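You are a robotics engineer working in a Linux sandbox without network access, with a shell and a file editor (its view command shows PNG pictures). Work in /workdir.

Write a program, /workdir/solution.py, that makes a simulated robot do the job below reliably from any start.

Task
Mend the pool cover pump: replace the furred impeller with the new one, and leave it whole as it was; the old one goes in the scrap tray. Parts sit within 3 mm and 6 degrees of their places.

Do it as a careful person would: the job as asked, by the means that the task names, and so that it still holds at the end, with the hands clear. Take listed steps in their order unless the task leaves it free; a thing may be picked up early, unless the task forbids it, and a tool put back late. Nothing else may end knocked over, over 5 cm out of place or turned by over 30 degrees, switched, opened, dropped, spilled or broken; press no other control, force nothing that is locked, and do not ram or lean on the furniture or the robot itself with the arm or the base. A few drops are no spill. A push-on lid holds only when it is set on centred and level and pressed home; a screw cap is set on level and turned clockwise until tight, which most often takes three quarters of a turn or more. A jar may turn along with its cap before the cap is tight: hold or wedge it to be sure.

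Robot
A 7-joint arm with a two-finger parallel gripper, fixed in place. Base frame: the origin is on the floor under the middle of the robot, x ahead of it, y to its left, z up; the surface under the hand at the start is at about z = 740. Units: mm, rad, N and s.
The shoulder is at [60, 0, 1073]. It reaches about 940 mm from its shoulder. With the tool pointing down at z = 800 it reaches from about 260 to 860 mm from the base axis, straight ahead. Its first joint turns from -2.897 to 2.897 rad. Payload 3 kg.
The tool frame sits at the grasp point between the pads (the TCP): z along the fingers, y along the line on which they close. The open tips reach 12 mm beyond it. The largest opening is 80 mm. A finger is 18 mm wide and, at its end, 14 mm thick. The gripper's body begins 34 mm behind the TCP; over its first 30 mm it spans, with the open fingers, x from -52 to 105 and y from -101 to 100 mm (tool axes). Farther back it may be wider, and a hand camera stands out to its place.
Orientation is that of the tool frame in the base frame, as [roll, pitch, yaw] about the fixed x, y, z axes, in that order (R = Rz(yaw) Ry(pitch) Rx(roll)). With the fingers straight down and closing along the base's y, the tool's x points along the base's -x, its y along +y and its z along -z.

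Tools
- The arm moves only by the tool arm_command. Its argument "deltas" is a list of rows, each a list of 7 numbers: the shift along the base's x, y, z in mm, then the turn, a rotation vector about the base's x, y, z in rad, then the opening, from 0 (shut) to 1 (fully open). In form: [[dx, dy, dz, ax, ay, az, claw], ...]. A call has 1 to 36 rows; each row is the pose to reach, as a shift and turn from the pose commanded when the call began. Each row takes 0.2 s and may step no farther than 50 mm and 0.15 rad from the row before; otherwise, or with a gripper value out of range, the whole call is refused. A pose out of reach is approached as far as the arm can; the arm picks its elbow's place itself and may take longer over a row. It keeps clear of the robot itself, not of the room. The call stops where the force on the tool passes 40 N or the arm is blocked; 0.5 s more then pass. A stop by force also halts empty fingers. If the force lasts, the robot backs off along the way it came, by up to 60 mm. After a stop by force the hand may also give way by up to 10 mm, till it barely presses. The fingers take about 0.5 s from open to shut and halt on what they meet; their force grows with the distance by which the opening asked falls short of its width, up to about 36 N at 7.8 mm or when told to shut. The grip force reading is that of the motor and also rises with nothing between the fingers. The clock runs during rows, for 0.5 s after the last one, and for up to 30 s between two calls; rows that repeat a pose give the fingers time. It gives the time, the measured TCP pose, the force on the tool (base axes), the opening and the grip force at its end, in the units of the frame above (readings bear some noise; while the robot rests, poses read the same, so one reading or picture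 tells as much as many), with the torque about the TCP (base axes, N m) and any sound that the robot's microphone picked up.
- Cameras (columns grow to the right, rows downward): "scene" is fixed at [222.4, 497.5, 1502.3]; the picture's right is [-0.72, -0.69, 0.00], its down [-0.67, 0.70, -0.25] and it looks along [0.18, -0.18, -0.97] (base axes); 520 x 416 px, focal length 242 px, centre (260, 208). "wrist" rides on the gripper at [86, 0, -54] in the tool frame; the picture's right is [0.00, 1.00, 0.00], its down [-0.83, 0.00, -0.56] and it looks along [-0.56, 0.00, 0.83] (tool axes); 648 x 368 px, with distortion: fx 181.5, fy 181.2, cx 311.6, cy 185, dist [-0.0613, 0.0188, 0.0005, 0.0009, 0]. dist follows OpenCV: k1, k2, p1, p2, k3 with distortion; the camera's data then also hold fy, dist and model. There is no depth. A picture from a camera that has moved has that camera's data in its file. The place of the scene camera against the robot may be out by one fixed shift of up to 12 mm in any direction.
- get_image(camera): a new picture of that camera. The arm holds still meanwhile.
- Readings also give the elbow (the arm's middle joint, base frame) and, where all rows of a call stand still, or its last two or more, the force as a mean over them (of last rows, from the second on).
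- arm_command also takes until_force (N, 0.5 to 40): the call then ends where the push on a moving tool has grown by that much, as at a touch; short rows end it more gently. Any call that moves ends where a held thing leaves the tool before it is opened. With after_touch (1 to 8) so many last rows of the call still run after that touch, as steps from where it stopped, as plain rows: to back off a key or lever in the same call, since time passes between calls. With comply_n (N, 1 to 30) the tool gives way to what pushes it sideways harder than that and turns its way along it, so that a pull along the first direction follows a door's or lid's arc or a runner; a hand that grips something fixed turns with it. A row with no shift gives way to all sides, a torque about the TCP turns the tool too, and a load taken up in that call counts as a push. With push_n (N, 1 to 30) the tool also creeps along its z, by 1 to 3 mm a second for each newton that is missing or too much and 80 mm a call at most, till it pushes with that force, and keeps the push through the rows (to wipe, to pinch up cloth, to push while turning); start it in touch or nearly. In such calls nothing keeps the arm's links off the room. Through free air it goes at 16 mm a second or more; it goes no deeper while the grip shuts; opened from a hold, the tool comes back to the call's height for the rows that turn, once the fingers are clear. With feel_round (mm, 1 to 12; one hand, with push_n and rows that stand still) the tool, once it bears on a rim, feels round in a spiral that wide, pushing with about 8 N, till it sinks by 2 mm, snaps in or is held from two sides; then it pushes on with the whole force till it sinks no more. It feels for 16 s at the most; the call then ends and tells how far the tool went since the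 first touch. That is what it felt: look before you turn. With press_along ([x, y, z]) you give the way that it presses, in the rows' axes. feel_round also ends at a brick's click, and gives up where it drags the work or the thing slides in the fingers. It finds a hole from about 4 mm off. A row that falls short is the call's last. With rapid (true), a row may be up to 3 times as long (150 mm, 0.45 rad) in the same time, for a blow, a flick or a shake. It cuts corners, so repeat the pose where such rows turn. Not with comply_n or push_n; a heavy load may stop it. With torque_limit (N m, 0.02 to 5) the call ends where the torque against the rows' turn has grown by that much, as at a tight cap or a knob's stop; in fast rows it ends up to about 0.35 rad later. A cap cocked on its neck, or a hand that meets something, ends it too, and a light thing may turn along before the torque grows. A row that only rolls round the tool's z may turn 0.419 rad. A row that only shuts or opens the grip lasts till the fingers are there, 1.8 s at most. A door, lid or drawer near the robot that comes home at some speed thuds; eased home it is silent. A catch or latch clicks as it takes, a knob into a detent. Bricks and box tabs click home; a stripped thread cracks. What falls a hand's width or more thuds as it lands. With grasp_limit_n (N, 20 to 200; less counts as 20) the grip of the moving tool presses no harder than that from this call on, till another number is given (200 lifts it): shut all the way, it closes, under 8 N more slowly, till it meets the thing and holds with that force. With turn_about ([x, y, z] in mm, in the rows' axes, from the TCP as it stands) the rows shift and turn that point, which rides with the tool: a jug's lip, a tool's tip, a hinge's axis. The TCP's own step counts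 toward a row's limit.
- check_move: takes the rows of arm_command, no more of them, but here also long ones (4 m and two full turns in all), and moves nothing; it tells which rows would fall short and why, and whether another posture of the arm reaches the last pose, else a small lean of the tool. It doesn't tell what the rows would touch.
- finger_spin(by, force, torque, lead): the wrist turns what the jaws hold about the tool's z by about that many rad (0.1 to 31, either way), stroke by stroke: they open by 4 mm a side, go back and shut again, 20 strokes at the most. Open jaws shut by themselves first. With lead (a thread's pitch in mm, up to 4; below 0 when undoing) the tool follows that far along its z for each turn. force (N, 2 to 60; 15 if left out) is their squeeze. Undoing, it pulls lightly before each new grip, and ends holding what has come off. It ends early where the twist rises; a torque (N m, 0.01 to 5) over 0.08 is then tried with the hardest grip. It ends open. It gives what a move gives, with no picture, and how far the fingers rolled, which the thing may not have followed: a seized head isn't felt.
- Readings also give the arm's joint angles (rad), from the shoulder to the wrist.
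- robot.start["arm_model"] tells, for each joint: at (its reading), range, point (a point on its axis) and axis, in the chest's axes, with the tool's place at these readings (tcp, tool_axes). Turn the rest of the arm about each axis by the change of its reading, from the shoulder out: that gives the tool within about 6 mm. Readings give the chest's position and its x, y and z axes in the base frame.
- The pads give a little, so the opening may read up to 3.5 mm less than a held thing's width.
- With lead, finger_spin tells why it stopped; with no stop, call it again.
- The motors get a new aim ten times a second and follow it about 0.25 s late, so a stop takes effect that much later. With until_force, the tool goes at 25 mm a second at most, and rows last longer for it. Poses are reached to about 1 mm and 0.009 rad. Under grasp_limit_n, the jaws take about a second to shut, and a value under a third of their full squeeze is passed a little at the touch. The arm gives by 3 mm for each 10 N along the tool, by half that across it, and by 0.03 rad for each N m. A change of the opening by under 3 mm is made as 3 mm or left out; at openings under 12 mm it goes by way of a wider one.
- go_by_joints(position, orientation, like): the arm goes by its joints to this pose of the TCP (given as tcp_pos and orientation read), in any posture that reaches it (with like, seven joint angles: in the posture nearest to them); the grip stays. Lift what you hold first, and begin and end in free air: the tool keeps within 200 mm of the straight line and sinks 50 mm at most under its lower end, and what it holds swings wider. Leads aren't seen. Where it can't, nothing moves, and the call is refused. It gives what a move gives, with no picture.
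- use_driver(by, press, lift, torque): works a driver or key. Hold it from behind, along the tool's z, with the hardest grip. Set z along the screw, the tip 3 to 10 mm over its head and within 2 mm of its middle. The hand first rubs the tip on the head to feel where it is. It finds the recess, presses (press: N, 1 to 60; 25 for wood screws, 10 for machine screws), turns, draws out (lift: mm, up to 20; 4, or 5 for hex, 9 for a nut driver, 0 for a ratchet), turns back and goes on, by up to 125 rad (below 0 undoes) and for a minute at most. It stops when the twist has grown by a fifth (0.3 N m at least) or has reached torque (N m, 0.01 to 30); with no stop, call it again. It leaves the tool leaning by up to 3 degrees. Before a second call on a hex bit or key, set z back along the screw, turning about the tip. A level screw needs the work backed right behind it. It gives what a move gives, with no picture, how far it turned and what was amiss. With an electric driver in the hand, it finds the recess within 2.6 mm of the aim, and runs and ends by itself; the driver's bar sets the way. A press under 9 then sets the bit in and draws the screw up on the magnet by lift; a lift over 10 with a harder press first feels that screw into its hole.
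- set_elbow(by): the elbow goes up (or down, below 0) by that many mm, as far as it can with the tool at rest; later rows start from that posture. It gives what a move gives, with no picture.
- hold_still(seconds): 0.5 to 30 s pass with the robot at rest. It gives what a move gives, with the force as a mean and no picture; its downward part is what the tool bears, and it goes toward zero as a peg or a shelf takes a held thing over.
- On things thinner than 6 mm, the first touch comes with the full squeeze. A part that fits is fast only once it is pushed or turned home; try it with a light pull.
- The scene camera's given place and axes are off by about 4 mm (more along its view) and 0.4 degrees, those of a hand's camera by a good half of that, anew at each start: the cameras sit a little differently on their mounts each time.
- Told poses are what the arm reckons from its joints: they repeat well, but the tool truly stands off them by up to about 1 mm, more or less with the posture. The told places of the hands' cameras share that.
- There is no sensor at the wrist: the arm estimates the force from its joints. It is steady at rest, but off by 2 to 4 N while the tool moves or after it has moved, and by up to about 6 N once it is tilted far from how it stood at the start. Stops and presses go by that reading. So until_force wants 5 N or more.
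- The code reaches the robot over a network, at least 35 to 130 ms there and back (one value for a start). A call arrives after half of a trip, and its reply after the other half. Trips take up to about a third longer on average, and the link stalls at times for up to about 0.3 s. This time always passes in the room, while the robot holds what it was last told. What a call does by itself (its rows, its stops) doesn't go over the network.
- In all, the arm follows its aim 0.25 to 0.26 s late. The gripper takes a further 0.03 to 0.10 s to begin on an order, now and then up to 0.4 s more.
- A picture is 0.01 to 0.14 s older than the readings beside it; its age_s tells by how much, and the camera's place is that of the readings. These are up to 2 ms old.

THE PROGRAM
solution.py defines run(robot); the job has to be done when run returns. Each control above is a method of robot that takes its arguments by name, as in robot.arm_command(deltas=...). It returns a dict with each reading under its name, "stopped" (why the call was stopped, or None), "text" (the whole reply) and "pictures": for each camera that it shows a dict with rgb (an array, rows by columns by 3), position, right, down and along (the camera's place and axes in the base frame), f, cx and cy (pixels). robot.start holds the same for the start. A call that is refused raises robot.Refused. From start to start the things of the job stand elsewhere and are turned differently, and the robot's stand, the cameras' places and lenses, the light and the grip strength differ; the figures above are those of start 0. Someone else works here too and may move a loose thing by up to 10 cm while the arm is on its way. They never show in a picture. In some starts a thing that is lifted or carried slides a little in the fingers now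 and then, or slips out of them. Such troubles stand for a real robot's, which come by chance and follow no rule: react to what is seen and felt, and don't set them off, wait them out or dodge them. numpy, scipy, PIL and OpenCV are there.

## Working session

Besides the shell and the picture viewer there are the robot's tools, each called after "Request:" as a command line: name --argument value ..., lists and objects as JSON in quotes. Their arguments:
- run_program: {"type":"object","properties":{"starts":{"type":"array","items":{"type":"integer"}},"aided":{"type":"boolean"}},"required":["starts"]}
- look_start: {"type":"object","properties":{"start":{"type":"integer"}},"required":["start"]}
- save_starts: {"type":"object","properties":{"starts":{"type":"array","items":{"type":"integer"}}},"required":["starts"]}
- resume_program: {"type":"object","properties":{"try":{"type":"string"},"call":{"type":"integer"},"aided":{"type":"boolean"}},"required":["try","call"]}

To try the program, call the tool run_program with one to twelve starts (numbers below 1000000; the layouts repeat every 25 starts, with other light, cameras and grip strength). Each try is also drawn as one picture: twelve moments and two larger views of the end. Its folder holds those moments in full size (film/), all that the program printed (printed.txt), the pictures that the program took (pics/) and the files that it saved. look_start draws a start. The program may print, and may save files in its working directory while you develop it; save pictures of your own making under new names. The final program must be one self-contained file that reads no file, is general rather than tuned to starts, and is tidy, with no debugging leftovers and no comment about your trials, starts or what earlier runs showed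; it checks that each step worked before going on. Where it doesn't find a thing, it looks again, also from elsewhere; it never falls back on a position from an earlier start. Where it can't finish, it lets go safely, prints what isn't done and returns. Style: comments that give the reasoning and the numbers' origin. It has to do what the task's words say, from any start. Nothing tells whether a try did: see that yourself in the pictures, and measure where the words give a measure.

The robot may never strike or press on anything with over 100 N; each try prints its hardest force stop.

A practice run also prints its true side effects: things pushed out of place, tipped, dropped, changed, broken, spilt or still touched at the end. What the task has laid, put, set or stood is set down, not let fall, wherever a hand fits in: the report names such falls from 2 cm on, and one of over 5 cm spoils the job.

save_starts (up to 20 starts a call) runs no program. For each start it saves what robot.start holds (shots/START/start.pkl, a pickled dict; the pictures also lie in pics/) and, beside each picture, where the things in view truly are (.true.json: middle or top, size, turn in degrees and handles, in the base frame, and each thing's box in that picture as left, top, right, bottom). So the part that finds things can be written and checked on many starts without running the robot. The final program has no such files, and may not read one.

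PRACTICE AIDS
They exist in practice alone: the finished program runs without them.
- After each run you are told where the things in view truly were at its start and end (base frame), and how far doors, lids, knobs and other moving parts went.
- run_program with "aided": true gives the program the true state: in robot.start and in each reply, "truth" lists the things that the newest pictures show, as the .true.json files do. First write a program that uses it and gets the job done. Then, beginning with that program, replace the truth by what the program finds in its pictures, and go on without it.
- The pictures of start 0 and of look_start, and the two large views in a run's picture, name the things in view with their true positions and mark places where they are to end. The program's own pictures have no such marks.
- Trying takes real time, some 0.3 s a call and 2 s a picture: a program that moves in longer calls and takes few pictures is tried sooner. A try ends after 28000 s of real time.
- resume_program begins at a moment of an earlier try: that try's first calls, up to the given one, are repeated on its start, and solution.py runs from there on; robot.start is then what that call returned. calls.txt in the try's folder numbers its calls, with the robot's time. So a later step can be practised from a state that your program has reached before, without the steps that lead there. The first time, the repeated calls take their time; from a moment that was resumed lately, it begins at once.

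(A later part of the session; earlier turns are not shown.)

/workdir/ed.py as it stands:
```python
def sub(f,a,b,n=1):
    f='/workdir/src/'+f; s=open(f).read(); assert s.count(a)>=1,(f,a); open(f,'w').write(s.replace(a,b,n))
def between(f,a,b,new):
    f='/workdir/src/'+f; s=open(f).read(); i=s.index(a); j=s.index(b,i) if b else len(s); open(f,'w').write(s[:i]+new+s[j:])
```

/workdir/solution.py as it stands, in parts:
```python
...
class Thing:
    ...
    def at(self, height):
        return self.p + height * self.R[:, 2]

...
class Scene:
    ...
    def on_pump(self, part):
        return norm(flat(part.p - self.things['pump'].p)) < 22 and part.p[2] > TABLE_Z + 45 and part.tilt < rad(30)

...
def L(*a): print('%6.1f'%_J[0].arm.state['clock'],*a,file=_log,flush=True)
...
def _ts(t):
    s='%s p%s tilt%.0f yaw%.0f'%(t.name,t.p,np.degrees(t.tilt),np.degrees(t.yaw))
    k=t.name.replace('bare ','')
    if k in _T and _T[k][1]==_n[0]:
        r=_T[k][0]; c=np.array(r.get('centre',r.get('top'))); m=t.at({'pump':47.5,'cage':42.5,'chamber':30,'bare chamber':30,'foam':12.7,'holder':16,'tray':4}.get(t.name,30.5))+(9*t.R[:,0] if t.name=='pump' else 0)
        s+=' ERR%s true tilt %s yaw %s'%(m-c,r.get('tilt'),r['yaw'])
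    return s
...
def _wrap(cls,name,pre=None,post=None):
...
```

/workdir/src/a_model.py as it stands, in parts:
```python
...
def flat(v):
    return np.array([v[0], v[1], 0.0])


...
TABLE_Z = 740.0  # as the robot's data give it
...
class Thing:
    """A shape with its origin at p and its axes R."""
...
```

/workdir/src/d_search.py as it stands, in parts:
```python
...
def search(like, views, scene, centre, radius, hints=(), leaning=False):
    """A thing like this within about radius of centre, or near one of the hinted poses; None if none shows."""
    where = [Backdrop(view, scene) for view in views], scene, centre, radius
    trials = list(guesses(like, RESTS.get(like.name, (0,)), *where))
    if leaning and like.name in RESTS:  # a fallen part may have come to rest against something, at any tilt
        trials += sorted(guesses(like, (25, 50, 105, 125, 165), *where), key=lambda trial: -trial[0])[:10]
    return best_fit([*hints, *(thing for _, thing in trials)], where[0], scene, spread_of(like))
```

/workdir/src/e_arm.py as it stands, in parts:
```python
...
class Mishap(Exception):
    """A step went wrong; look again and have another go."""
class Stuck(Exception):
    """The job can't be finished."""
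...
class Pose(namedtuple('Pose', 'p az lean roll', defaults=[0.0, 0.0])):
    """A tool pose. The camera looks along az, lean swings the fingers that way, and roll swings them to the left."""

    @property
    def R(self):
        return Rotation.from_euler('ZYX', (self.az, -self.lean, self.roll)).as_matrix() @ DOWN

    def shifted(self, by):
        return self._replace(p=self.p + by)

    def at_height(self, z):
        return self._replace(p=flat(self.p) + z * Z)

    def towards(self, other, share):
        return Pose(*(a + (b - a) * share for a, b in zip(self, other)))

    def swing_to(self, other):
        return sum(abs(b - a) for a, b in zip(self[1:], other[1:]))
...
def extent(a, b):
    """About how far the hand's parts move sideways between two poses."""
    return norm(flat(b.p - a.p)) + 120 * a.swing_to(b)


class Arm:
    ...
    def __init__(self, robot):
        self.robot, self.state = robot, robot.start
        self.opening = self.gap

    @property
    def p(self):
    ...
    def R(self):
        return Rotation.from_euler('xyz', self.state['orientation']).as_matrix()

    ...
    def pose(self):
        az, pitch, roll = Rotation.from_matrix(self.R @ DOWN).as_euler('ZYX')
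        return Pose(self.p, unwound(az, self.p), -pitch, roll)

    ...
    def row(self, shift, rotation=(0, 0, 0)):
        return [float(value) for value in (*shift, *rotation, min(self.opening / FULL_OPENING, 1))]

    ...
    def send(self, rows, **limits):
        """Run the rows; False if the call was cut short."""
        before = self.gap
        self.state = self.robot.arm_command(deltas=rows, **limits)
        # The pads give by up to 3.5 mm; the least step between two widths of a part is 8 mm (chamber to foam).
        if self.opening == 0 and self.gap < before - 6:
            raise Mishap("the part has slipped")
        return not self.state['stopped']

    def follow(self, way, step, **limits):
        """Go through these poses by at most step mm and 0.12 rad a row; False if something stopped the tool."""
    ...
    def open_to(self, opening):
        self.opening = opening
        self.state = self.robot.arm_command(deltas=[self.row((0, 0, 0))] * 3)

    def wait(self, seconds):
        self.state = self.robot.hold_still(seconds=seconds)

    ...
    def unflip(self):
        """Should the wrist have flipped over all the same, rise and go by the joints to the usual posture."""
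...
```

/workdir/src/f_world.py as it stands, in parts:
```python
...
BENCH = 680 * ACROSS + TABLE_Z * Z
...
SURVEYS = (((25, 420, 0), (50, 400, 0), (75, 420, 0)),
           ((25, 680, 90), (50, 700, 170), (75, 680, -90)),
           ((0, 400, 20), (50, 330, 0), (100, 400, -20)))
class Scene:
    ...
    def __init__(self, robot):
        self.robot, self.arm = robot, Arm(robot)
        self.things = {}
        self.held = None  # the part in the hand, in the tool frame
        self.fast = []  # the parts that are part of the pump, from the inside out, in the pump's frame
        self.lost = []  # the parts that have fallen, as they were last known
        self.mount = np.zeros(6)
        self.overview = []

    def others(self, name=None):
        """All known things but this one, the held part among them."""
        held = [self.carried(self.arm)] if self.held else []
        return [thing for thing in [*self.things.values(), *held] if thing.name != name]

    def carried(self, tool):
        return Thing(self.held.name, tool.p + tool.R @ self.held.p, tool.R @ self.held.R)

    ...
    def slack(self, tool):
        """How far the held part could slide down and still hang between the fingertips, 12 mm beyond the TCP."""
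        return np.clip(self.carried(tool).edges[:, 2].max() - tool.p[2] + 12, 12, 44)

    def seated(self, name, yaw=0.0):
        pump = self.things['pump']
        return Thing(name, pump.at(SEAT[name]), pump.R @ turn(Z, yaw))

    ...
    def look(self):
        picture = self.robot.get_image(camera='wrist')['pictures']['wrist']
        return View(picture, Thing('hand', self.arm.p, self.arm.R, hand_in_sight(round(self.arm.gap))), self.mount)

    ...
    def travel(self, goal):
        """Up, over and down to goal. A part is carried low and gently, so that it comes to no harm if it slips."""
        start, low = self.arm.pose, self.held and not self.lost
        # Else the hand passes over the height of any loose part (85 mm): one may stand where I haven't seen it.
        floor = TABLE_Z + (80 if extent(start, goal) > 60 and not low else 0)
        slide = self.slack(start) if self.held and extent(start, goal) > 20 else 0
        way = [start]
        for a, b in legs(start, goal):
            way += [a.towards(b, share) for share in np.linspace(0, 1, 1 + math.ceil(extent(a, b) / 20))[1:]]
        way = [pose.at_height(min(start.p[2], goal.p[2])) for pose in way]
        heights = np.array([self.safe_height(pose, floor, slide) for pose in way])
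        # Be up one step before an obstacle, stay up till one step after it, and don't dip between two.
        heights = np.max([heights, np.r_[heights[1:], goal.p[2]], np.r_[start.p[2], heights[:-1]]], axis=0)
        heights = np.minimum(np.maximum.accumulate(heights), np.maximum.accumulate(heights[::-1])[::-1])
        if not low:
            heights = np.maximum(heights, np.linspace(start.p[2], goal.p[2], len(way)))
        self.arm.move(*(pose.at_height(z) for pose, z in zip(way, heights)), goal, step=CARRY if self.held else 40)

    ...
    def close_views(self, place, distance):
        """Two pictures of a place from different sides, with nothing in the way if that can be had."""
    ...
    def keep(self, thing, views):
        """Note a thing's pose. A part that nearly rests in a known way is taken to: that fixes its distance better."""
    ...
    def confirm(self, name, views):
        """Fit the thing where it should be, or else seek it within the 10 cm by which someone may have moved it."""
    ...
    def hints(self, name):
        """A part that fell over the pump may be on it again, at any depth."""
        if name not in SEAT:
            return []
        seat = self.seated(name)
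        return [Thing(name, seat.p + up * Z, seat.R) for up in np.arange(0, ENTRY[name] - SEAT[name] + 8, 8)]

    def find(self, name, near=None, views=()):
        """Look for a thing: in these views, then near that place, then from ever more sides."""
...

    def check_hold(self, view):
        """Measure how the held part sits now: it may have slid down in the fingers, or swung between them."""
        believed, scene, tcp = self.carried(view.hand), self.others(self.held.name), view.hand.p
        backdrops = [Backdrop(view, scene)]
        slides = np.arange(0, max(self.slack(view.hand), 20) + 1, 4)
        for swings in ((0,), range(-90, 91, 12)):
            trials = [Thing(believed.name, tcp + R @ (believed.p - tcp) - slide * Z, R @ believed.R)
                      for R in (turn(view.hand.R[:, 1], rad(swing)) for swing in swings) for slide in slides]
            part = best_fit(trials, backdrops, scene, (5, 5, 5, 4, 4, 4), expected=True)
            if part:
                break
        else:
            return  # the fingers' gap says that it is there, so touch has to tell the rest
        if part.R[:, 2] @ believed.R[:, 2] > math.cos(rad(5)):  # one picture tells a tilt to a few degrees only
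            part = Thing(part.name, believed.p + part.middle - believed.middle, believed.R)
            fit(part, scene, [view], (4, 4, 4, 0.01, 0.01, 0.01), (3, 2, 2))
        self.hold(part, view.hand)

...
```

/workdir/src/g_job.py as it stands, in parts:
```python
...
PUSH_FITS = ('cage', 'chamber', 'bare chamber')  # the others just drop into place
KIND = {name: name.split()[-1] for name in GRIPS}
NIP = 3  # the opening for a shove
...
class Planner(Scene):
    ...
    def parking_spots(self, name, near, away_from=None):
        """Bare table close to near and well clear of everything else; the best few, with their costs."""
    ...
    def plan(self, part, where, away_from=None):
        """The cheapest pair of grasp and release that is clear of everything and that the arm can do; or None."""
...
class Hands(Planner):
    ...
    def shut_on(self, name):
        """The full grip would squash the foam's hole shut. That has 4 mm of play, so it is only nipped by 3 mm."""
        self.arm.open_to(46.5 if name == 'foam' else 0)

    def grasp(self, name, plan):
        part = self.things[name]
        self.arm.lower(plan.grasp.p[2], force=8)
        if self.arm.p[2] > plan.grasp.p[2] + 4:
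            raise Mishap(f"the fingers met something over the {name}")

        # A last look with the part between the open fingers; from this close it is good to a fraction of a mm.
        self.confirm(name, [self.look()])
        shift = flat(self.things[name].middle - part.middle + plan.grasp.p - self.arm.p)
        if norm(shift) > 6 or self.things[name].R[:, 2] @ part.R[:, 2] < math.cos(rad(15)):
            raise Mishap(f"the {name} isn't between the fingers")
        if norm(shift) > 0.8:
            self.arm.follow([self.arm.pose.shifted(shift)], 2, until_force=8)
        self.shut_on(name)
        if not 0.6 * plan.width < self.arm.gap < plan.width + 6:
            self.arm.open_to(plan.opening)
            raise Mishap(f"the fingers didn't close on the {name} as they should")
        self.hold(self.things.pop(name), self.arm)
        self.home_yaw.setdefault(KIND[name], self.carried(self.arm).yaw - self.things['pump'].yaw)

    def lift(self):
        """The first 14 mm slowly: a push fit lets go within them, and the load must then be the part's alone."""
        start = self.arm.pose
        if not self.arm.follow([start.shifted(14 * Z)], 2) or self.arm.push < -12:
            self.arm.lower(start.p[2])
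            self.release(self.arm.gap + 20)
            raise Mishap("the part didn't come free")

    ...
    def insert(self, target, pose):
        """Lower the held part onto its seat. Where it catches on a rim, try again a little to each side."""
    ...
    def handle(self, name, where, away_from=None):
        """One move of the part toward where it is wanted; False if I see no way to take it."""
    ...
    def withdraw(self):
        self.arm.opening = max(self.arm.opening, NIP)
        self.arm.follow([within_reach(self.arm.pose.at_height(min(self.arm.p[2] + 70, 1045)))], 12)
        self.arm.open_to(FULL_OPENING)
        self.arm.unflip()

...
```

```bash
cd /workdir; for s in 7 13; do echo == $s; grep -n -A200 -m1 "DROP (slide) chamber" runs/035_start$s/log.txt | cut -c1-170 | head -42; done
```

```text
== 7
57: 225.8 DROP (slide) chamber 17 gap 55.9 -> 48.3
58- 227.8 !! #111 lift Mishap('the part has slipped')
59- 231.4    #113 stopped in row 9: the held thing left the tool [] z 836.5 F [2.0, 0.9, -1.9] gap 0.0
60- 233.9 !! #113 recover Mishap('the part has slipped')
61- 240.9 FIND bare chamber
62- 253.1  v29 keep bare chamber p[430.9 423.1 739.8] tilt0 yaw-0 ERR[-0.1  1.1 -0.2] true tilt 0 yaw -15.0
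63- 253.1 FIND foam
64- 330.4  v41 keep foam p[432.5 424.1 771.3] tilt3 yaw-0 ERR[-0.8  1.7 -1. ] true tilt 0 yaw -15.0
65- 330.4 HANDLE #155 foam table 
66- 330.4  plan foam [432.1 423.5 788.3] az20 l10 w 49 71 -> table 0.0 [512.6 300.6 757. ] az-0 l8
67- 339.6  v42 keep foam p[432.8 424.6 771.4] tilt1 yaw-0 ERR[-0.5  2.4 -0.9] true tilt 0 yaw -15.0
68- 339.6  plan foam [432.4 424.3 788.4] az20 l10 w 49 71 -> table 0.0 [512.6 300.6 757. ] az-0 l9
69- 345.7  v43 keep foam p[432.5 424.4 772. ] tilt1 yaw-0 ERR[-0.6  2.3 -0.3] true tilt 0 yaw -15.0
70- 347.4  picked foam [ 3.3  0.4 15.8] gap 48.6
71- 353.4  v44 hold [ 8.5  1.5 14.3] foam p[506.4 297.9 777.7] tilt1 yaw-35 ERR[-3.4  0.1 -0.6] true tilt 2 yaw -53.0 gap 49.0
72- 354.9    move to [518.4 302.5 779.6] az0 l10 ended [519.1 303.5 787.5] az0 l10 [0.586, 0.499, -0.002, 2.304, -0.005, 0.171, 0.0] []
73- 354.9 !! #168 travel Mishap("the arm didn't get there (out of reach)")
74- 360.9  v45 hold [ 8.7  1.7 13.3] foam p[512.4 300.7 800.3] tilt1 yaw-35 ERR[-3.6 -0.1  0. ] true tilt 0 yaw -54.0 gap 48.6
75- 362.9  v46 hold [10.7  3.2 12.1] foam p[508.8 299.  781.5] tilt10 yaw-36 ERR[-5.5  0.3  1. ] true tilt 10 yaw -55.0 gap 48.6
76- 364.4    move to [521.6 302.4 780.2] az-0 l0 ended [522.1 303.3 789.3] az0 l1 [0.574, 0.51, 0.007, 2.197, 0.002, 0.422, -0.003] []
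77- 364.4 !! #174 travel Mishap("the arm didn't get there (out of reach)")
78- 370.4  v47 hold [11.1  3.1 10.8] foam p[509.9 299.3 804.1] tilt10 yaw-36 ERR[-6.3 -0.5  2.7] true tilt 7 yaw -55.0 gap 48.6
79- 372.2  v48 hold [12.1  2.8 10.3] foam p[510.6 298.7 780.6] tilt10 yaw-35 ERR[-6.7 -1.   3.1] true tilt 8 yaw -55.0 gap 48.6
80- 373.8    move to [522.5 303.6 778.5] az0 l-0 ended [523.8 304.  785.9] az1 l1 [0.571, 0.52, 0.009, 2.192, -0.009, 0.412, -0.005] []
81- 373.8 !! #180 travel Mishap("the arm didn't get there (out of reach)")
82- 379.7  v49 hold [14.5  2.1  7.3] foam p[509.5 297.1 805.9] tilt10 yaw-35 ERR[-8.8 -3.7  5.4] true tilt 2 yaw -56.0 gap 48.3
83- 381.6  v50 hold [14.6  2.   7.5] foam p[511.  299.6 780.3] tilt10 yaw-36 ERR[-8.2 -3.2  4.8] true tilt 2 yaw -57.0 gap 48.3
84- 383.1    move to [524.2 305.6 775.7] az0 l0 ended [525.5 306.7 785.8] az0 l1 [0.599, 0.527, -0.014, 2.178, 0.019, 0.422, -0.014] []
85- 383.1 !! #186 travel Mishap("the arm didn't get there (out of reach)")
86- 389.1  v51 hold [ 2.5  1.6 13.8] foam p[521.1 304.6 797.2] tilt1 yaw-36 ERR[ 0.3  1.7 -1.1] true tilt 0 yaw -57.0 gap 48.3
87- 390.9  v52 hold [ 2.7  1.4 13.8] foam p[512.  300.4 775.9] tilt1 yaw-36 ERR[ 0.2  1.5 -1.4] true tilt 0 yaw -57.0 gap 48.3
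88- 390.9    #192 stopped in row 3: the force on the tool passed its limit at 44 N (the readings are from af [] z 785.7 F [0.3, -0.7, 1.1] gap 48.3
89- 392.5    move to [515.4 300.7 777.8] az-0 l1 ended [515.2 300.6 785.7] az-0 l-0 [0.597, 0.506, -0.012, 2.215, 0.016, 0.419, -0.01] []
90- 392.5 !! #192 travel Mishap("the arm didn't get there (stopped in row 3: the force on the tool passed its limit at 44 N (the readings are from after the stop); the co
91- 398.5  v53 hold [ 2.9  1.6 13.6] foam p[512.2 300.8 806.5] tilt1 yaw-36 ERR[ 0.4  1.9 -0.8] true tilt 0 yaw -57.0 gap 48.3
92- 400.3  v54 hold [ 3.   1.3 13.4] foam p[512.9 300.  776.2] tilt1 yaw-36 ERR[ 0.1  1.1 -1.1] true tilt 0 yaw -57.0 gap 48.3
93- 401.9    move to [515.7 300.9 777.5] az-0 l1 ended [515.7 301.  785.3] az-0 l1 [0.592, 0.508, -0.007, 2.217, 0.012, 0.41, -0.009] []
94- 401.9 !! #198 travel Mishap("the arm didn't get there (out of reach)")
95- 407.8  v55 hold [ 2.2  1.4 13.8] foam p[512.5 300.9 798.6] tilt1 yaw-36 ERR[ 0.6  1.9 -1.7] true tilt 0 yaw -57.0 gap 48.3
96- 409.7  v56 hold [ 2.2  1.6 13.7] foam p[512.3 300.3 776.1] tilt1 yaw-35 ERR[ 0.4  2.4 -1.2] true tilt 0 yaw -56.0 gap 48.3
97- 411.2    move to [515.1 300.3 777.8] az0 l1 ended [515.9 301.1 785.2] az1 l1 [0.586, 0.508, -0.002, 2.217, 0.003, 0.405, -0.012] []
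98- 411.2 !! #204 travel Mishap("the arm didn't get there (out of reach)")
== 13
24: 137.8 DROP (slide) chamber 20 gap 56.8 -> 48.8
25- 139.8 !! #51 lift Mishap('the part has slipped')
26- 145.8  v15 hold [-0.2  0.8 16.8] foam p[645.9 512.2 908.4] tilt0 yaw-114 ERR[-0.1  0.2 -1.9] true tilt 0 yaw -112.0 gap 48.8
27- 145.8 FIND bare chamber
28- 158.3  v18 keep bare chamber p[646.2 510.6 860.9] tilt179 yaw-18 ERR[ -1.5  -0.4 -27.1] true tilt 0 yaw -114.0
29- 170.8  v19 hold [-0.2  0.8 16.2] foam p[438.2 374.7 776.9] tilt0 yaw-111 ERR[ 0.2 -0.2 -1.4] true tilt 0 yaw -108.0 gap 48.6
30- 173.7    #67 stopped in row 8: TOUCH [] z 754.4 F [-0.2, -1.4, -0.2] gap 48.6
31- 178.8  v20 keep foam p[437.9 374.5 738. ] tilt1 yaw-110 ERR[-1.1 -0.2 -1.3] true tilt 0 yaw -107.0
32- 178.8 HANDLE #70 bare chamber table 
33- 178.8  plan bare chamber [646.3 510.6 848.9] az40 l50 w 57 79 -> table 90 [750.1 134.4 769. ] az-89 l-40
34- 188.7  v21 keep bare chamber p[646.1 511.2 860.1] tilt178 yaw125 ERR[ -1.5   0.9 -27.9] true tilt 0 yaw -114.0
35- 188.7  plan bare chamber [646.2 511.5 848.1] az-80 l55 w 57 79 -> table 90 [749.5 134.3 769. ] az-89 l-35
36- 205.5  v22 keep bare chamber p[649.5 509.3 863.1] tilt179 yaw-23 ERR[  1.1  -1.7 -24.9] true tilt 0 yaw -114.0
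37- 206.8    #82  ['heard: pop'] z 848.2 F [-1.3, -0.8, -0.1] gap 58.0
38- 208.2  picked bare chamber [-12.4   1.   -8.2] gap 58.0
39- 222.4  v23 hold [-12.4   1.   -8.2] bare chamber p[753.  119.4 804.2] tilt90 yaw-116 ERR[-5.7 26.7 -0.5] true tilt 90 yaw -168.0 gap 58.0
40- 228.1    #90 stopped in row 9: TOUCH [] z 768.6 F [3.0, -0.5, -0.2] gap 58.0
41- 233.1  v24 keep bare chamber p[757.3 126.3 768.5] tilt88 yaw-115 ERR[-7.8 27.4  1.4] true tilt 90 yaw -167.0
42- 233.1 HANDLE #93 old impeller tray 
43- 233.1  plan old impeller [646.6 510.5 850.2] az-5 l15 w 41 63 -> tray 0 [451.2 535.9 798.9] az-0 l15
44- 243.9  v25 keep pump p[647.  510.8 740.3] tilt0 yaw-114 ERR[-0.7 -0.4  0.8] true tilt 0 yaw -114.0
45- 243.9  v25 keep old impeller p[644.4 508.1 793.8] tilt4 yaw-114 ERR[-1.3 -1.2 -0.8] true tilt 0 yaw -114.0
46- 243.9  plan old impeller [645.9 510.3 850.3] az-6 l15 w 41 63 -> tray 0 [451.2 535.9 798.9] az-0 l15
47- 250.1  v26 keep old impeller p[645.9 510.1 794.2] tilt1 yaw-114 ERR[-0.5 -0.3 -0.3] true tilt 0 yaw -114.0
48- 252.6  picked old impeller [15.   0.1 54. ] gap 40.2
49- 256.2 DROP (slide) old impeller 4 gap 40.2 -> 39.8
50- 262.9  v27 hold [14.9  0.7 59.1] old impeller p[450.9 536.9 773.4] tilt0 yaw-95 ERR[-0.1  0.  -1.1] true tilt 0 yaw -96.0 gap 39.8
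51- 262.9  v27 keep tray p[452.8 537.7 738.4] tilt0 yaw135 ERR[ 0.8  0.7 -1.6] true tilt None yaw -45.0
52- 266.3    #113 stopped in row 8: TOUCH [] z 804.2 F [0.9, -0.3, -0.4] gap 39.8
53- 271.1  v28 keep old impeller p[452.4 537.6 743. ] tilt0 yaw-96 ERR[-0.8 -0.2 -1.5] true tilt 0 yaw -96.0
54- 271.1 HANDLE #116 new impeller pump 
55- 271.1  plan new impeller [612.8 252.7 799.3] az-6 l0 w 41 63 -> pump 0 [647.  510.8 849. ] az-5 l-0
56- 278.2  v29 keep new impeller p[615.4 253.7 749.4] tilt3 yaw16 ERR[-0.1  0.4 -0.1] true tilt 0 yaw 138.0
57- 278.2  plan new impeller [613.  253.2 794.3] az21 l0 w 41 63 -> pump 0 [647.  510.8 849. ] az-5 l-0
58- 285.5  v30 keep new impeller p[613.1 253.6 748.9] tilt1 yaw18 ERR[-0.5  0.5 -0.6] true tilt 0 yaw 138.0
59- 287.3  picked new impeller [-0.3  0.5 44.2] gap 40.8
60- 291.8 DROP (slide) new impeller 14 gap 40.8 -> 40.2
61- 298.9  v31 hold [-0.5  0.4 58.6] new impeller p[646.8 511.5 852.8] tilt0 yaw7 ERR[-1.1  0.4 -0.7] true tilt 1 yaw 128.0 gap 40.2
62- 300.9  v32 hold [-0.3  1.1 58.7] new impeller p[646.5 511.6 852.6] tilt0 yaw7 ERR[-1.4  0.4 -0.9] true tilt 1 yaw 128.0 gap 40.2
63- 300.9  v32 keep pump p[646.2 510.4 740.2] tilt0 yaw-114 ERR[-1.4 -0.7  0.7] true tilt 0 yaw -114.0
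64- 308.0  is_in True foot [-0.   1.1  0.1] F [0.1, 2.9, -0.6]
65- 310.8  v33 keep pump p[646.6 510.5 740.3] tilt0 yaw-114 ERR[-1.  -0.6  0.8] true tilt 0 yaw -114.0
```

```bash
cd /workdir; for s in 2; do echo == $s; grep -n -A200 -m1 "DROP (slide) chamber" runs/035_start$s/log.txt | cut -c1-170 | grep -v "keep pump" | head -62; done
```

```text
== 2
59: 225.7 DROP (slide) chamber 32 gap 57.0 -> 48.6
60- 227.6 !! #116 lift Mishap('the part has slipped')
61- 233.5  v28 hold [ 1.3 -1.4 30.1] foam p[275.7 473.3 820.4] tilt0 yaw-34 ERR[ 1.6  0.3 -0.9] true tilt 0 yaw -34.0 gap 48.8
62- 233.5 FIND bare chamber
63- 243.2  v31 keep bare chamber p[275.3 471.7 740.8] tilt0 yaw-0 ERR[ 1.3 -0.5  0.8] true tilt 0 yaw -33.0
64- 249.9  v32 hold [ 1.5 -1.6 30. ] foam p[309.9 607.3 778.1] tilt5 yaw-31 ERR[ 1.4  0.3 -1.2] true tilt 5 yaw -32.0 gap 48.8
65- 252.8    #131 stopped in row 8: TOUCH [] z 768.8 F [-0.9, -1.5, 0.8] gap 48.8
66- 257.7  v33 keep foam p[310.9 607.8 738.5] tilt1 yaw-32 ERR[ 0.9 -0.  -0.8] true tilt 0 yaw -32.0
67- 257.7 HANDLE #134 bare chamber pump 
68- 257.7  plan bare chamber [275.4 471.8 770. ] az20 l5 w 57 79 -> pump 0 [523.  653.4 858.7] az-13 l5
69- 262.4  v34 keep bare chamber p[275.3 471.4 741. ] tilt1 yaw-0 ERR[ 1.3 -1.   1. ] true tilt 0 yaw -33.0
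70- 262.4  plan bare chamber [275.3 471.8 770. ] az20 l5 w 57 79 -> pump 0 [523.  653.4 858.7] az-13 l5
71- 269.3  v35 keep bare chamber p[275.7 471.7 741.4] tilt1 yaw-0 ERR[ 1.8 -0.7  1.4] true tilt 0 yaw -33.0
72- 271.7  picked bare chamber [ 2.3  0.4 30.1] gap 55.8
73- 280.6  v36 hold [ 2.1 -1.8 27.8] bare chamber p[524.5 652.5 903.8] tilt0 yaw-44 ERR[ 0.3 -1.5  1.8] true tilt 1 yaw -77.0 gap 55.8
74- 282.4  v37 hold [ 2.3 -1.7 27.7] bare chamber p[522.9 654.1 873.8] tilt0 yaw-44 ERR[ 0.9 -1.8  1.8] true tilt 0 yaw -77.0 gap 55.8
76- 287.2    #154 stopped in row 6: TOUCH [] z 859.0 F [-0.8, -1.5, 1.2] gap 55.6
77- 289.0    #155 stopped in row 3: TOUCH [] z 859.0 F [-1.6, -2.2, 0.8] gap 55.6
78- 293.1    #159  ['heard: snap'] z 857.9 F [-9.6, -13.4, 18.2] gap 55.6
79- 295.8  is_in True foot [-0.7 -0.5  1.4] F [-5.2, -6.5, 1.2]
81- 299.0  v38 keep bare chamber p[522.7 653.7 829.1] tilt1 yaw-44 ERR[ 1.4 -0.6  1.1] true tilt 0 yaw -77.0
82- 299.0 HANDLE #163 foam pump 
83- 299.0  plan foam [310.6 607.1 757. ] az0 l10 w 49 71 -> pump 0 [522.7 653.7 877.9] az1 l10
84- 304.5  v39 keep foam p[310.8 607.7 738.6] tilt1 yaw-32 ERR[ 0.9 -0.1 -0.7] true tilt 0 yaw -32.0
85- 304.5  plan foam [310.6 607.  757. ] az-0 l10 w 49 71 -> pump 0 [522.7 653.7 877.9] az1 l10
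86- 310.4  v40 keep foam p[311.2 607.9 739.1] tilt1 yaw-32 ERR[ 1.3  0.1 -0.2] true tilt 0 yaw -32.0
87- 313.4 !! #173 grasp Mishap("the fingers didn't close on the foam as they should")
88- 320.1 HANDLE #176 foam pump 
89- 320.1  plan foam [311.  607.4 757. ] az-20 l10 w 49 71 -> pump 0 [522.7 653.7 877.9] az-19 l10
90- 322.7  v41 keep foam p[316.1 612.8 738.6] tilt1 yaw-32 ERR[ 2.2  0.  -0.7] true tilt 0 yaw -23.0
91- 322.7  plan foam [315.6 612.3 757. ] az-20 l10 w 49 71 -> pump 0 [522.7 653.7 877.9] az-19 l10
92- 328.7  v42 keep foam p[316.1 612.9 739.3] tilt1 yaw-32 ERR[ 2.3 -0.   0. ] true tilt 0 yaw -23.0
93- 332.4 !! #187 grasp Mishap("the fingers didn't close on the foam as they should")
94- 339.1 HANDLE #190 foam pump 
95- 339.1  plan foam [315.8 612.5 757. ] az20 l15 w 49 71 -> pump 0 [522.7 653.7 877.9] az21 l15
96- 343.2  v43 keep foam p[316.6 612.  739.2] tilt2 yaw-32 ERR[ 1.6  0.4 -0.1] true tilt 0 yaw -17.0
97- 343.2  plan foam [316.6 611.5 757. ] az20 l15 w 49 71 -> pump 0 [522.7 653.7 877.9] az21 l15
98- 349.4  v44 keep foam p[316.7 612.3 739.6] tilt1 yaw-32 ERR[1.8 0.4 0.3] true tilt 0 yaw -17.0
99- 351.0  picked foam [ 4.5  0.3 17. ] gap 29.6
100- 358.0  v45 hold [11.9 -0.1 10.9] foam p[521.2 645.1 916.2] tilt8 yaw-43 ERR[-1.2 -7.3  3.8] true tilt 1 yaw -21.0 gap 28.8
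101- 359.9  v46 hold [18.2 -1.2 12.6] foam p[521.5 648.3 901.4] tilt16 yaw-43 ERR[-1.7 -9.4 -1.4] true tilt 7 yaw -21.0 gap 28.8
103- 365.1    #207 stopped in row 5: TOUCH [] z 913.2 F [-1.4, -2.1, -0.4] gap 28.8
104- 366.7    #208 stopped in row 2: TOUCH [] z 913.1 F [-0.8, -2.1, -0.6] gap 28.8
105- 367.7  v47 hold [18.2 -1.2 12.6] foam p[522.9 653.5 891.9] tilt0 yaw-43 ERR[-1.1 -8.5 -4.4] true tilt 22 yaw -20.0 gap 28.8
106- 367.7  is_in False foot [ 0.1 -0.6 31.2] F [-0.8, -2.1, -0.6]
107- 371.2  v48 hold [18.2 -1.2 12.6] foam p[522.4 654.5 905.6] tilt0 yaw-43 ERR[-0.6 -8.6 -4.7] true tilt 23 yaw -20.0 gap 28.8
109- 375.6    #214 stopped in row 6: TOUCH [] z 912.9 F [0.8, -4.3, 0.1] gap 28.8
110- 377.2    #215 stopped in row 3: TOUCH [] z 912.9 F [-0.2, -4.7, -0.8] gap 28.8
111- 378.3  v49 hold [18.2 -1.2 12.6] foam p[522.7 653.8 891.8] tilt0 yaw-43 ERR[-1.3 -8.1 -4.5] true tilt 22 yaw -19.0 gap 28.8
112- 378.3  is_in False foot [-0.4 -0.2 31. ] F [-0.2, -4.7, -0.8]
113- 381.5  v50 hold [18.2 -1.2 12.6] foam p[522.3 654.  906.5] tilt0 yaw-43 ERR[-1.7 -8.  -3.8] true tilt 22 yaw -19.0 gap 28.8
115- 385.9    #221 stopped in row 5: TOUCH [] z 912.8 F [-1.5, -2.4, -0.9] gap 28.4
116- 387.5    #222 stopped in row 2: TOUCH [] z 910.3 F [-1.7, -2.8, -1.0] gap 28.4
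117- 388.6    #223 stopped in row 3: TOUCH [] z 910.2 F [-1.9, -3.3, -0.4] gap 28.4
118- 389.7  v51 hold [ 14.9  -2.7 -16. ] foam p[521.3 640.7 913.4] tilt90 yaw-43 ERR[ -0.6 -12.    6.4] true tilt 16 yaw -15.0 gap 28.4
119- 389.7  is_in False foot [ -2.  -13.3  52.4] F [-1.9, -3.3, -0.4]
120- 393.5    move to [524.1 662.1 902.6] az21 l38 ended [524.7 662.5 908.9] az20 l38 [0.569, 0.871, 0.461, 1.531, -0.129, 0.201, -0.424] []
121- 393.5 !! #225 travel Mishap("the arm didn't get there (out of reach)")
122- 399.5  v52 hold [ 11.2  -0.6 -20.7] foam p[520.  641.3 947.2] tilt109 yaw-44 ERR[ -2.9 -12.1   9.2] true tilt 11 yaw -15.0 gap 28.4
123- 409.9  v53 hold [ 11.4  -1.3 -21.1] foam p[329.4 538.1 811.9] tilt147 yaw-56 ERR[-1.5 -4.7 15.2] true tilt 27 yaw -27.0 gap 28.4
124- 411.5    #233 stopped in row 4: TOUCH [] z 764.9 F [-1.3, 0.3, -0.6] gap 28.0
125- 413.2    #234 stopped in row 3: TOUCH [] z 764.9 F [-0.3, -0.3, 1.0] gap 28.0
```

```bash
cd /workdir; cp -r src /tmp/src_v6; cat > /tmp/e2.py <<'EOF'
from ed import *
f='g_job.py'
between(f,'''    def shut_on(self, name):''','''    def grasp(self, name, plan):''','')
EOF
cat ed.py; grep -n "find(\|seek_lost\|SHUT\|slack(" src/*.py
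```

```text
def sub(f,a,b,n=1):
    f='/workdir/src/'+f; s=open(f).read(); assert s.count(a)>=1,(f,a); open(f,'w').write(s.replace(a,b,n))
def between(f,a,b,new):
    f='/workdir/src/'+f; s=open(f).read(); i=s.index(a); j=s.index(b,i) if b else len(s); open(f,'w').write(s[:i]+new+s[j:])
src/e_arm.py:8:SHUT = 4.0  # nothing that the fingers are meant to hold is thinner
src/f_world.py:41:    def slack(self, tool):
src/f_world.py:83:        slide = self.slack(start) if self.held and extent(start, goal) > 20 else 0
src/f_world.py:169:    def find(self, name, near=None, views=()):
src/f_world.py:187:    def seek_lost(self):
src/f_world.py:189:            self.find(self.lost[0].name, self.lost[0].middle, [self.look()])
src/f_world.py:197:            self.find(name, self.things[name].middle)
src/f_world.py:205:        slides = np.arange(0, max(self.slack(view.hand), 20) + 1, 4)
src/f_world.py:259:                self.find(name)
src/g_job.py:330:        self.travel(over_entry(pose, self.slack(pose) + 4))
src/g_job.py:427:        if self.held and self.arm.gap < SHUT:
src/g_job.py:441:        self.seek_lost()
src/g_job.py:526:                self.seek_lost()
```

```bash
cd /workdir; diff /tmp/src_v5/g_job.py src/g_job.py | head -150; diff /tmp/src_v5/e_arm.py src/e_arm.py
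```

```text
5c5
< # The cage goes by its knob, since a pad can catch in its slots; the chamber by its wall, since the foam is soft.
---
> # The cage goes by its knob, since a pad can catch in its slots; the chamber by its wall, since the foam is loose.
8,9c8,11
< GRIPS = {'cage': ((82.5, 21), (85, 21), (15, 65)), 'chamber': tuple((z, 57) for z in (28, 30, 33, 36, 20, 12)),
<          'old impeller': WHEEL, 'new impeller': WHEEL}
---
> WALL = tuple((height, 57) for height in (28, 30, 33, 36, 20, 12))
> GRIPS = {'cage': ((82.5, 21), (85, 21), (15, 65)), 'chamber': WALL, 'bare chamber': (*WALL, (50, 24)),
>          'foam': ((17, 49), (20, 49), (13, 49)), 'old impeller': WHEEL, 'new impeller': WHEEL}
> PUSH_FITS = ('cage', 'chamber', 'bare chamber')  # the others just drop into place
106c108
<             if part.name != 'cage':
---
>             if part.name not in ('cage', 'foam'):
121c123
<             ways = grasp.az + self.things['pump'].yaw + self.home_yaw[KIND[part.name]] - part.yaw
---
>             ways = grasp.az + self.things['pump'].yaw + self.home_yaw.get(KIND[part.name], 0) - part.yaw
227d228
<         self.lost = None  # a part that has fallen, as it was last known
254a256,259
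>     def shut_on(self, name):
>         """The full grip would squash the foam's hole shut. That has 4 mm of play, so it is only nipped by 3 mm."""
>         self.arm.open_to(46.5 if name == 'foam' else 0)
> 
268c273
<         self.arm.open_to(0)
---
>         self.shut_on(name)
338c343
<             self.arm.lower(pose.p[2], beyond=0 if 'impeller' in name else 4)
---
>             self.arm.lower(pose.p[2], beyond=4 if name in PUSH_FITS else 0)
345c350,351
<         # An impeller is safe once half its magnet is in the well. A chamber that has caught stands 4 mm high.
---
>         # A chamber that has caught stands 4 mm high. The magnet in its well and the foam on its spout are
>         # guided for 28 mm or more, so they are safe well before they are down.
347c353
<         limit = seat + (18 if 'impeller' in name else 3)
---
>         limit = seat + (3 if name in PUSH_FITS else 18)
352c358
<         if 'impeller' not in name:
---
>         if name in PUSH_FITS:
385c391
<         self.lost = self.things[name]
---
>         self.lost.append(self.things[name])
390c396
<         self.lost.p += self.arm.p - start.p
---
>         self.things[name].p += self.arm.p - start.p
404a411,412
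>         if name != 'foam' and 'foam' in self.things and self.things['foam'].lowest > TABLE_Z + 20:
>             name, where = 'foam', 'table'  # it has landed on something, where it would be in the way
406c414
<             self.lost = self.things[name]
---
>             self.lost.append(self.things[name])
415c423
<         """After a mishap: put down what is still held, or note what has fallen, and rise clear."""
---
>         """After a mishap: note what has fallen, rise clear, and put down what is still held."""
417,425c425,444
<         if self.held and self.arm.gap > SHUT:
<             self.arm.follow([self.arm.pose.shifted(20 * Z)], 4)
<             self.arm.unflip()
<             target = Target(0, 'table', self.parking_spots(self.held.name, self.arm.p)[0][1], None)
<             pose = self.landing(target, outward(target.spot), 0.0)
<             return self.set_down(target, pose, self.arm.gap)
<         if self.held:
<             self.lost, self.held = self.carried(self.arm), None
<         self.withdraw()
---
>         if self.held and self.arm.opening:
>             self.arm.open_to(0)  # only a squeeze tells whether the foam is still there
>         if self.held and self.arm.gap < SHUT:
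>             self.lost.append(self.carried(self.arm))
>             self.held = None
>         if not self.held:
>             return self.withdraw()
>         if self.held.name == 'chamber' and self.arm.gap < 53:
>             # Its wall has slid past the fingertips, 16 mm or more, and has left the foam between them.
>             body = self.carried(self.arm)
>             self.lost.append(Thing('bare chamber', body.p))
>             self.hold(Thing('foam', body.at(SEAT['foam'] - SEAT['chamber']) - 16 * Z, body.R), self.arm)
>         self.shut_on(self.held.name)
>         self.arm.follow([self.arm.pose.shifted(35 * Z)], 4)  # enough to draw the foam off its spout
>         self.arm.unflip()
>         self.check_hold(self.look())
>         self.seek_lost()
>         spot = self.parking_spots(self.held.name, self.arm.p)[0][1]
>         target = Target(0, 'table', spot, 0 if self.carried(self.arm).tilt < rad(30) else None)
>         return self.set_down(target, self.landing(target, outward(spot), 0.0), self.arm.gap)
434a454
>         self.lost.clear()
450a471,473
>     def known_as(self, name):
>         return 'bare chamber' if name == 'chamber' and 'bare chamber' in self.things else name
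> 
458a482
>         name = self.known_as(name)
472a497
>         name = self.known_as(name)
480a506,508
>     def put_foam_back(self):
>         return 'foam' not in self.things or self.put_on('foam')
> 
498,500c526
<                 if self.lost:
<                     self.find(self.lost.name, self.lost.middle, [self.look()])
<                     self.lost = None
---
>                 self.seek_lost()
519a546
>             "refit its foam if that came off": job.put_foam_back,
138c138
<         gripping = self.opening == 0 and self.gap > SHUT
---
>         before = self.gap
140,141c140,142
<         if gripping and self.gap < SHUT:
<             raise Mishap("the fingers are empty")
---
>         # The pads give by up to 3.5 mm; the least step between two widths of a part is 8 mm (chamber to foam).
>         if self.opening == 0 and self.gap < before - 6:
>             raise Mishap("the part has slipped")
188c189
<         self.send([self.row((0, 0, 0))] * 3)
---
>         self.state = self.robot.arm_command(deltas=[self.row((0, 0, 0))] * 3)
```

```bash
cd /workdir; cat > /tmp/e2.py <<'EOF'
from ed import *
f='e_arm.py'
sub(f,'''SHUT = 4.0  # nothing that the fingers are meant to hold is thinner
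''','')
sub(f,'''        self.opening = self.gap

''','''        self.opening, self.loaded = self.gap, False

''')
sub(f,'''    @property
    def push(self):''','''    @property
    def empty(self):
        """The fingers have closed as far as they were told to, so nothing hard is between them."""
        return self.gap < self.opening + 2.5

    @property
    def push(self):''')
between(f,'''        before = self.gap
''','''        return not self.state['stopped']''','''        self.state = self.robot.arm_command(deltas=rows, **limits)
        if self.loaded and self.empty:
            self.loaded = False
            raise Mishap("the part has slipped out")
''')
sub(f,'''        self.state = self.robot.arm_command(deltas=[self.row((0, 0, 0))] * 3)
''','''        self.state = self.robot.arm_command(deltas=[self.row((0, 0, 0))] * 3)
        self.loaded = not self.empty
''')

f='f_world.py'
between(f,'''        """How far the held part could slide''','''    def seated(''','''        """How far the held part could slide down and still hang between the fingertips, 12 mm beyond the TCP."""
        edges = self.carried(tool).edges - tool.p
        wide = np.abs(edges @ tool.R[:, 1]) > self.arm.opening / 2 + 1
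        return min(edges[wide, 2].max(initial=0) + 12, 44)

''')
sub(f,'''        start, low = self.arm.pose, self.held and not self.lost
        # Else the hand passes over the height of any loose part (85 mm): one may stand where I haven't seen it.
        floor = TABLE_Z + (80 if extent(start, goal) > 60 and not low else 0)
''','''        start = self.arm.pose
        # The empty hand passes over the height of any loose part (85 mm): one may stand where I haven't seen it.
        floor = TABLE_Z + (80 if extent(start, goal) > 60 and not self.held else 0)
''')
sub(f,'''        if not low:
''','''        if not self.held:
''')
between(f,'''    def find(self, name, near=None''','''    def check_hold(''','''    def find(self, like):
        """Look for a lost thing: from here, then near where it was, then from ever more sides; False if in vain."""
        name, place = like.name, flat(like.middle) + (TABLE_Z + 30) * Z
        self.things.pop(name, None)
        for take in (lambda: [self.look()], partial(self.close_views, place, 270),
                     *(partial(self.survey, stations) for stations in SURVEYS)):
            thing = search(like, take(), self.others(), BENCH, 480, self.hints(name), leaning=True)
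            if thing:
                close = self.close_views(thing.middle, 2 * like.shape.radius + 100)
                thing = search(like, close, self.others(), thing.middle, 50, [thing, *self.hints(name)], leaning=True)
                if thing:
                    self.keep(thing, close)
                    return True
        return False

    def seek_lost(self):
        while self.lost:
            like = self.lost[0]
            if self.find(like):
                del self.lost[0]
            elif like.name == 'chamber':
                self.lost[:1] = [Thing(piece, like.p) for piece in ('bare chamber', 'foam')]
            else:
                raise Stuck(f"I can't find the {like.name}")

    def update(self, name, *views):
        """Bring a thing's pose up to date from these views, or else go and look for it."""
        if self.confirm(name, views):
            return
        if not self.held:
            self.lost.insert(0, self.things[name])
            self.seek_lost()
            if name not in self.things:
                raise Mishap(f"the {name} has come apart")
        elif not self.confirm(name, self.close_views(self.things[name].middle, 330)):
            raise Mishap(f"I can't see the {name}")

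''')
sub(f,'''                self.find(name)
        return True''','''                self.lost.append(Thing(name, BENCH))
        self.seek_lost()
        return True''')
sub(f,'''# the parts that have fallen, as they were last known''','''# the things that have fallen or gone, as they were last known''')

f='g_job.py'
between(f,'''    def shut_on(self, name):''','''    def grasp(self, name, plan):''','')
sub(f,'''        self.shut_on(name)
''','''        self.arm.open_to(SQUEEZE.get(name, 0))
''')
sub(f,'''KIND = {''','''# The fingers shut all the way but for these two. On the chamber they stop just wide of its foam, which they would
# strip off if it slipped. The foam alone is only nipped, by less than the 4 mm of play that it has on the spout.
SQUEEZE = {'chamber': 51.5, 'foam': 46.5}
KIND = {''')
between(f,'''        """After a mishap: note what''','''        spot = self.parking_spots(self.held.name''','''        """After a mishap: note what has fallen and rise clear, or put down what is still held."""
        self.arm.wait(3)  # what fell may still be rolling
        if self.held and self.arm.empty and self.held.name != 'foam':  # the fingers can't feel the foam
            self.lost.append(self.carried(self.arm))
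            self.held = None
        if not self.held:
            return self.withdraw()
        self.arm.follow([self.arm.pose.shifted(20 * Z)], 4)
        self.arm.unflip()
        self.check_hold(self.look())
''')
sub(f,'''        self.lost.clear()
''','')
sub(f,'''        if not 0.6 * plan.width < self.arm.gap < plan.width + 6:''','''        if self.arm.empty and name != 'foam' or not 0.6 * plan.width < self.arm.gap < plan.width + 6:''')
EOF
python /tmp/e2.py; sed -n 1,22p src/g_job.py; cat inj.py
```

```text
# ------------------------------------------------------------------ planning
# Where on its axis each part may be taken (height of the TCP over its foot, width there), best first.
# The cage goes by its knob, since a pad can catch in its slots; the chamber by its wall, since the foam is loose.
# An impeller goes by its wheel: deep where there is room, by the vanes alone in the well, or by its magnet.
WHEEL = ((45, 41), (50, 41), (55.5, 41), (57.5, 41), (20, 19))
WALL = tuple((height, 57) for height in (28, 30, 33, 36, 20, 12))
GRIPS = {'cage': ((82.5, 21), (85, 21), (15, 65)), 'chamber': WALL, 'bare chamber': (*WALL, (50, 24)),
         'foam': ((17, 49), (20, 49), (13, 49)), 'old impeller': WHEEL, 'new impeller': WHEEL}
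PUSH_FITS = ('cage', 'chamber', 'bare chamber')  # the others just drop into place
# The fingers shut all the way but for these two. On the chamber they stop just wide of its foam, which they would
# strip off if it slipped. The foam alone is only nipped, by less than the 4 mm of play that it has on the spout.
SQUEEZE = {'chamber': 51.5, 'foam': 46.5}
KIND = {name: name.split()[-1] for name in GRIPS}
NIP = 3  # the opening for a shove
HOVER = 48  # from this far over a grasp the camera sees the whole part beyond the fingers

# A place for a part: its cost in planning, where, the point under the part's middle, and its tilt (None: as it is).
Target = namedtuple('Target', 'cost where spot tilt')
Plan = namedtuple('Plan', 'grasp width opening release target')


# ---- development: let go of the part at random moments, to practise the recovery
RATE,MOST=0.012,4
_rng=[None]; _drops=[0]
def _inj(self,deltas,**k):
    J=_J[0]; plain=self.__getattr__('arm_command')
    if _rng[0] is None: _rng[0]=np.random.default_rng(int(sum(self.start['pictures']['wrist']['rgb'][::7,::7].ravel().astype(int)))+SEED)
    if J.held and J.arm.opening==0 and not k and _drops[0]<MOST and len(deltas)>3:
        d=np.array(deltas); v=norm(np.diff(np.vstack([np.zeros(3),d[:,:3]]),axis=0),axis=1)
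        hit=np.flatnonzero(_rng[0].random(len(d))<RATE*v/20*WEIGHT.get(J.held.name,1))
        if len(hit):
            i=hit[0]; _drops[0]+=1; d[i:,6]=min((J.arm.gap+10)/80,1); t=J.carried(J.arm); name=t.name
            at=t.p+d[i,:3]; vel=(d[i,:3]-(d[i-1,:3] if i else 0))*5
            plain(deltas=d[:i+2].tolist()); self.r.hold_still(seconds=3); r=plain(deltas=[[0,0,0,0,0,0,0]]*3); self.calls+=2
            tr={_NM.get(x['name']):x for x in self.r.get_image(camera='scene').get('truth',[])}.get(name)
            pp=J.things['pump'].p
            L('DROP',name,'off pump',at-pp,'vel',vel,'tilt %.0f'%np.degrees(t.tilt),'->',tr and (np.array(tr['centre'])-pp,tr['tilt'],'went %.0f'%norm(flat(tr['centre']-at))))
            r['stopped']='the held thing left the tool'
            return r
    return plain(deltas=deltas,**k)
_Rob.arm_command=_inj
SEED=0
WEIGHT={'cage':2,'chamber':2}
```

```bash
cd /workdir; cat > /tmp/e3.py <<'EOF'
from ed import *
f='g_job.py'
sub(f,'''            self.held = None
        if not self.held:
            return self.withdraw()''','''            self.held = None
            self.arm.open_to(self.arm.opening + 8)
        if not self.held:
            return self.withdraw()''')
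sub(f,'''        self.arm.opening = max(self.arm.opening, NIP)
''','')
EOF
python /tmp/e3.py
sed -i 's/J.held and J.arm.opening==0 and/J.held and J.arm.loaded and/; s/r=plain(deltas=\[\[0,0,0,0,0,0,0\]\]\*3)/r=plain(deltas=[[0,0,0,0,0,0,J.arm.opening\/80]]*3)/' inj.py
cat > inj2.py <<'EOF'

# ---- development: take the part higher than believed, to practise the handling of a slide
_r2=[None]; _slid=[0]
def _slide(self,r,name,plan):
    if _r2[0] is None: _r2[0]=np.random.default_rng(int(self.robot.start['pictures']['wrist']['rgb'][::7,::7].astype(int).sum())+3)
    part=self.carried(self.arm)
    L('   grip force',self.arm.state['grip_force'])
    if part.tilt>0.1 or (self.on_pump(part) and (name=='cage' or name=='chamber' and _r2[0].random()<0.5)) or _slid[0]>3 or _r2[0].random()<0.15: return
    if name in ('foam','bare chamber'): return
    d={'chamber':_r2[0].choice([6,10,13,17,24]),'cage':_r2[0].uniform(4,9),'new impeller':_r2[0].choice([8,14,21]),'old impeller':_r2[0].choice([4,10])}[name]
    _slid[0]+=1; w=self.arm.gap
    self.arm.open_to(min(w+10,80)); self.arm.follow([self.arm.pose.shifted(d*Z)],4); self.arm.open_to(SQUEEZE.get(name,0))
    L('DROP (slide)',name,d,'gap',w,'->',self.arm.gap)
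    self.arm.loaded=True
_wrap(Hands,'grasp',post=_slide)
EOF
cat > inj3.py <<'EOF'

# ---- development: part the foam from the parked chamber behind the program's back
_done=[0]
def _split(self,r,name):
    if name!='chamber' or not r or _done[0]: return
    _done[0]=1; rng=np.random.default_rng(int(self.robot.start['pictures']['wrist']['rgb'][::7,::7].astype(int).sum())+3)
    c=self.things.pop('chamber'); self.things['bare chamber']=Thing('bare chamber',c.p,c.R); self.things['foam']=Thing('foam',c.at(32),c.R)
    self.handle('foam','table')
    L('DROP (split)',_ts(self.things['foam']))
    del self.things['foam'],self.things['bare chamber']; self.things['chamber']=c
_wrap(Job,'take_off',post=_split)
EOF
./mk.sh dev inj3.py; python -m pyflakes solution.py 2>/dev/null | head
```

```text
(no output)
```

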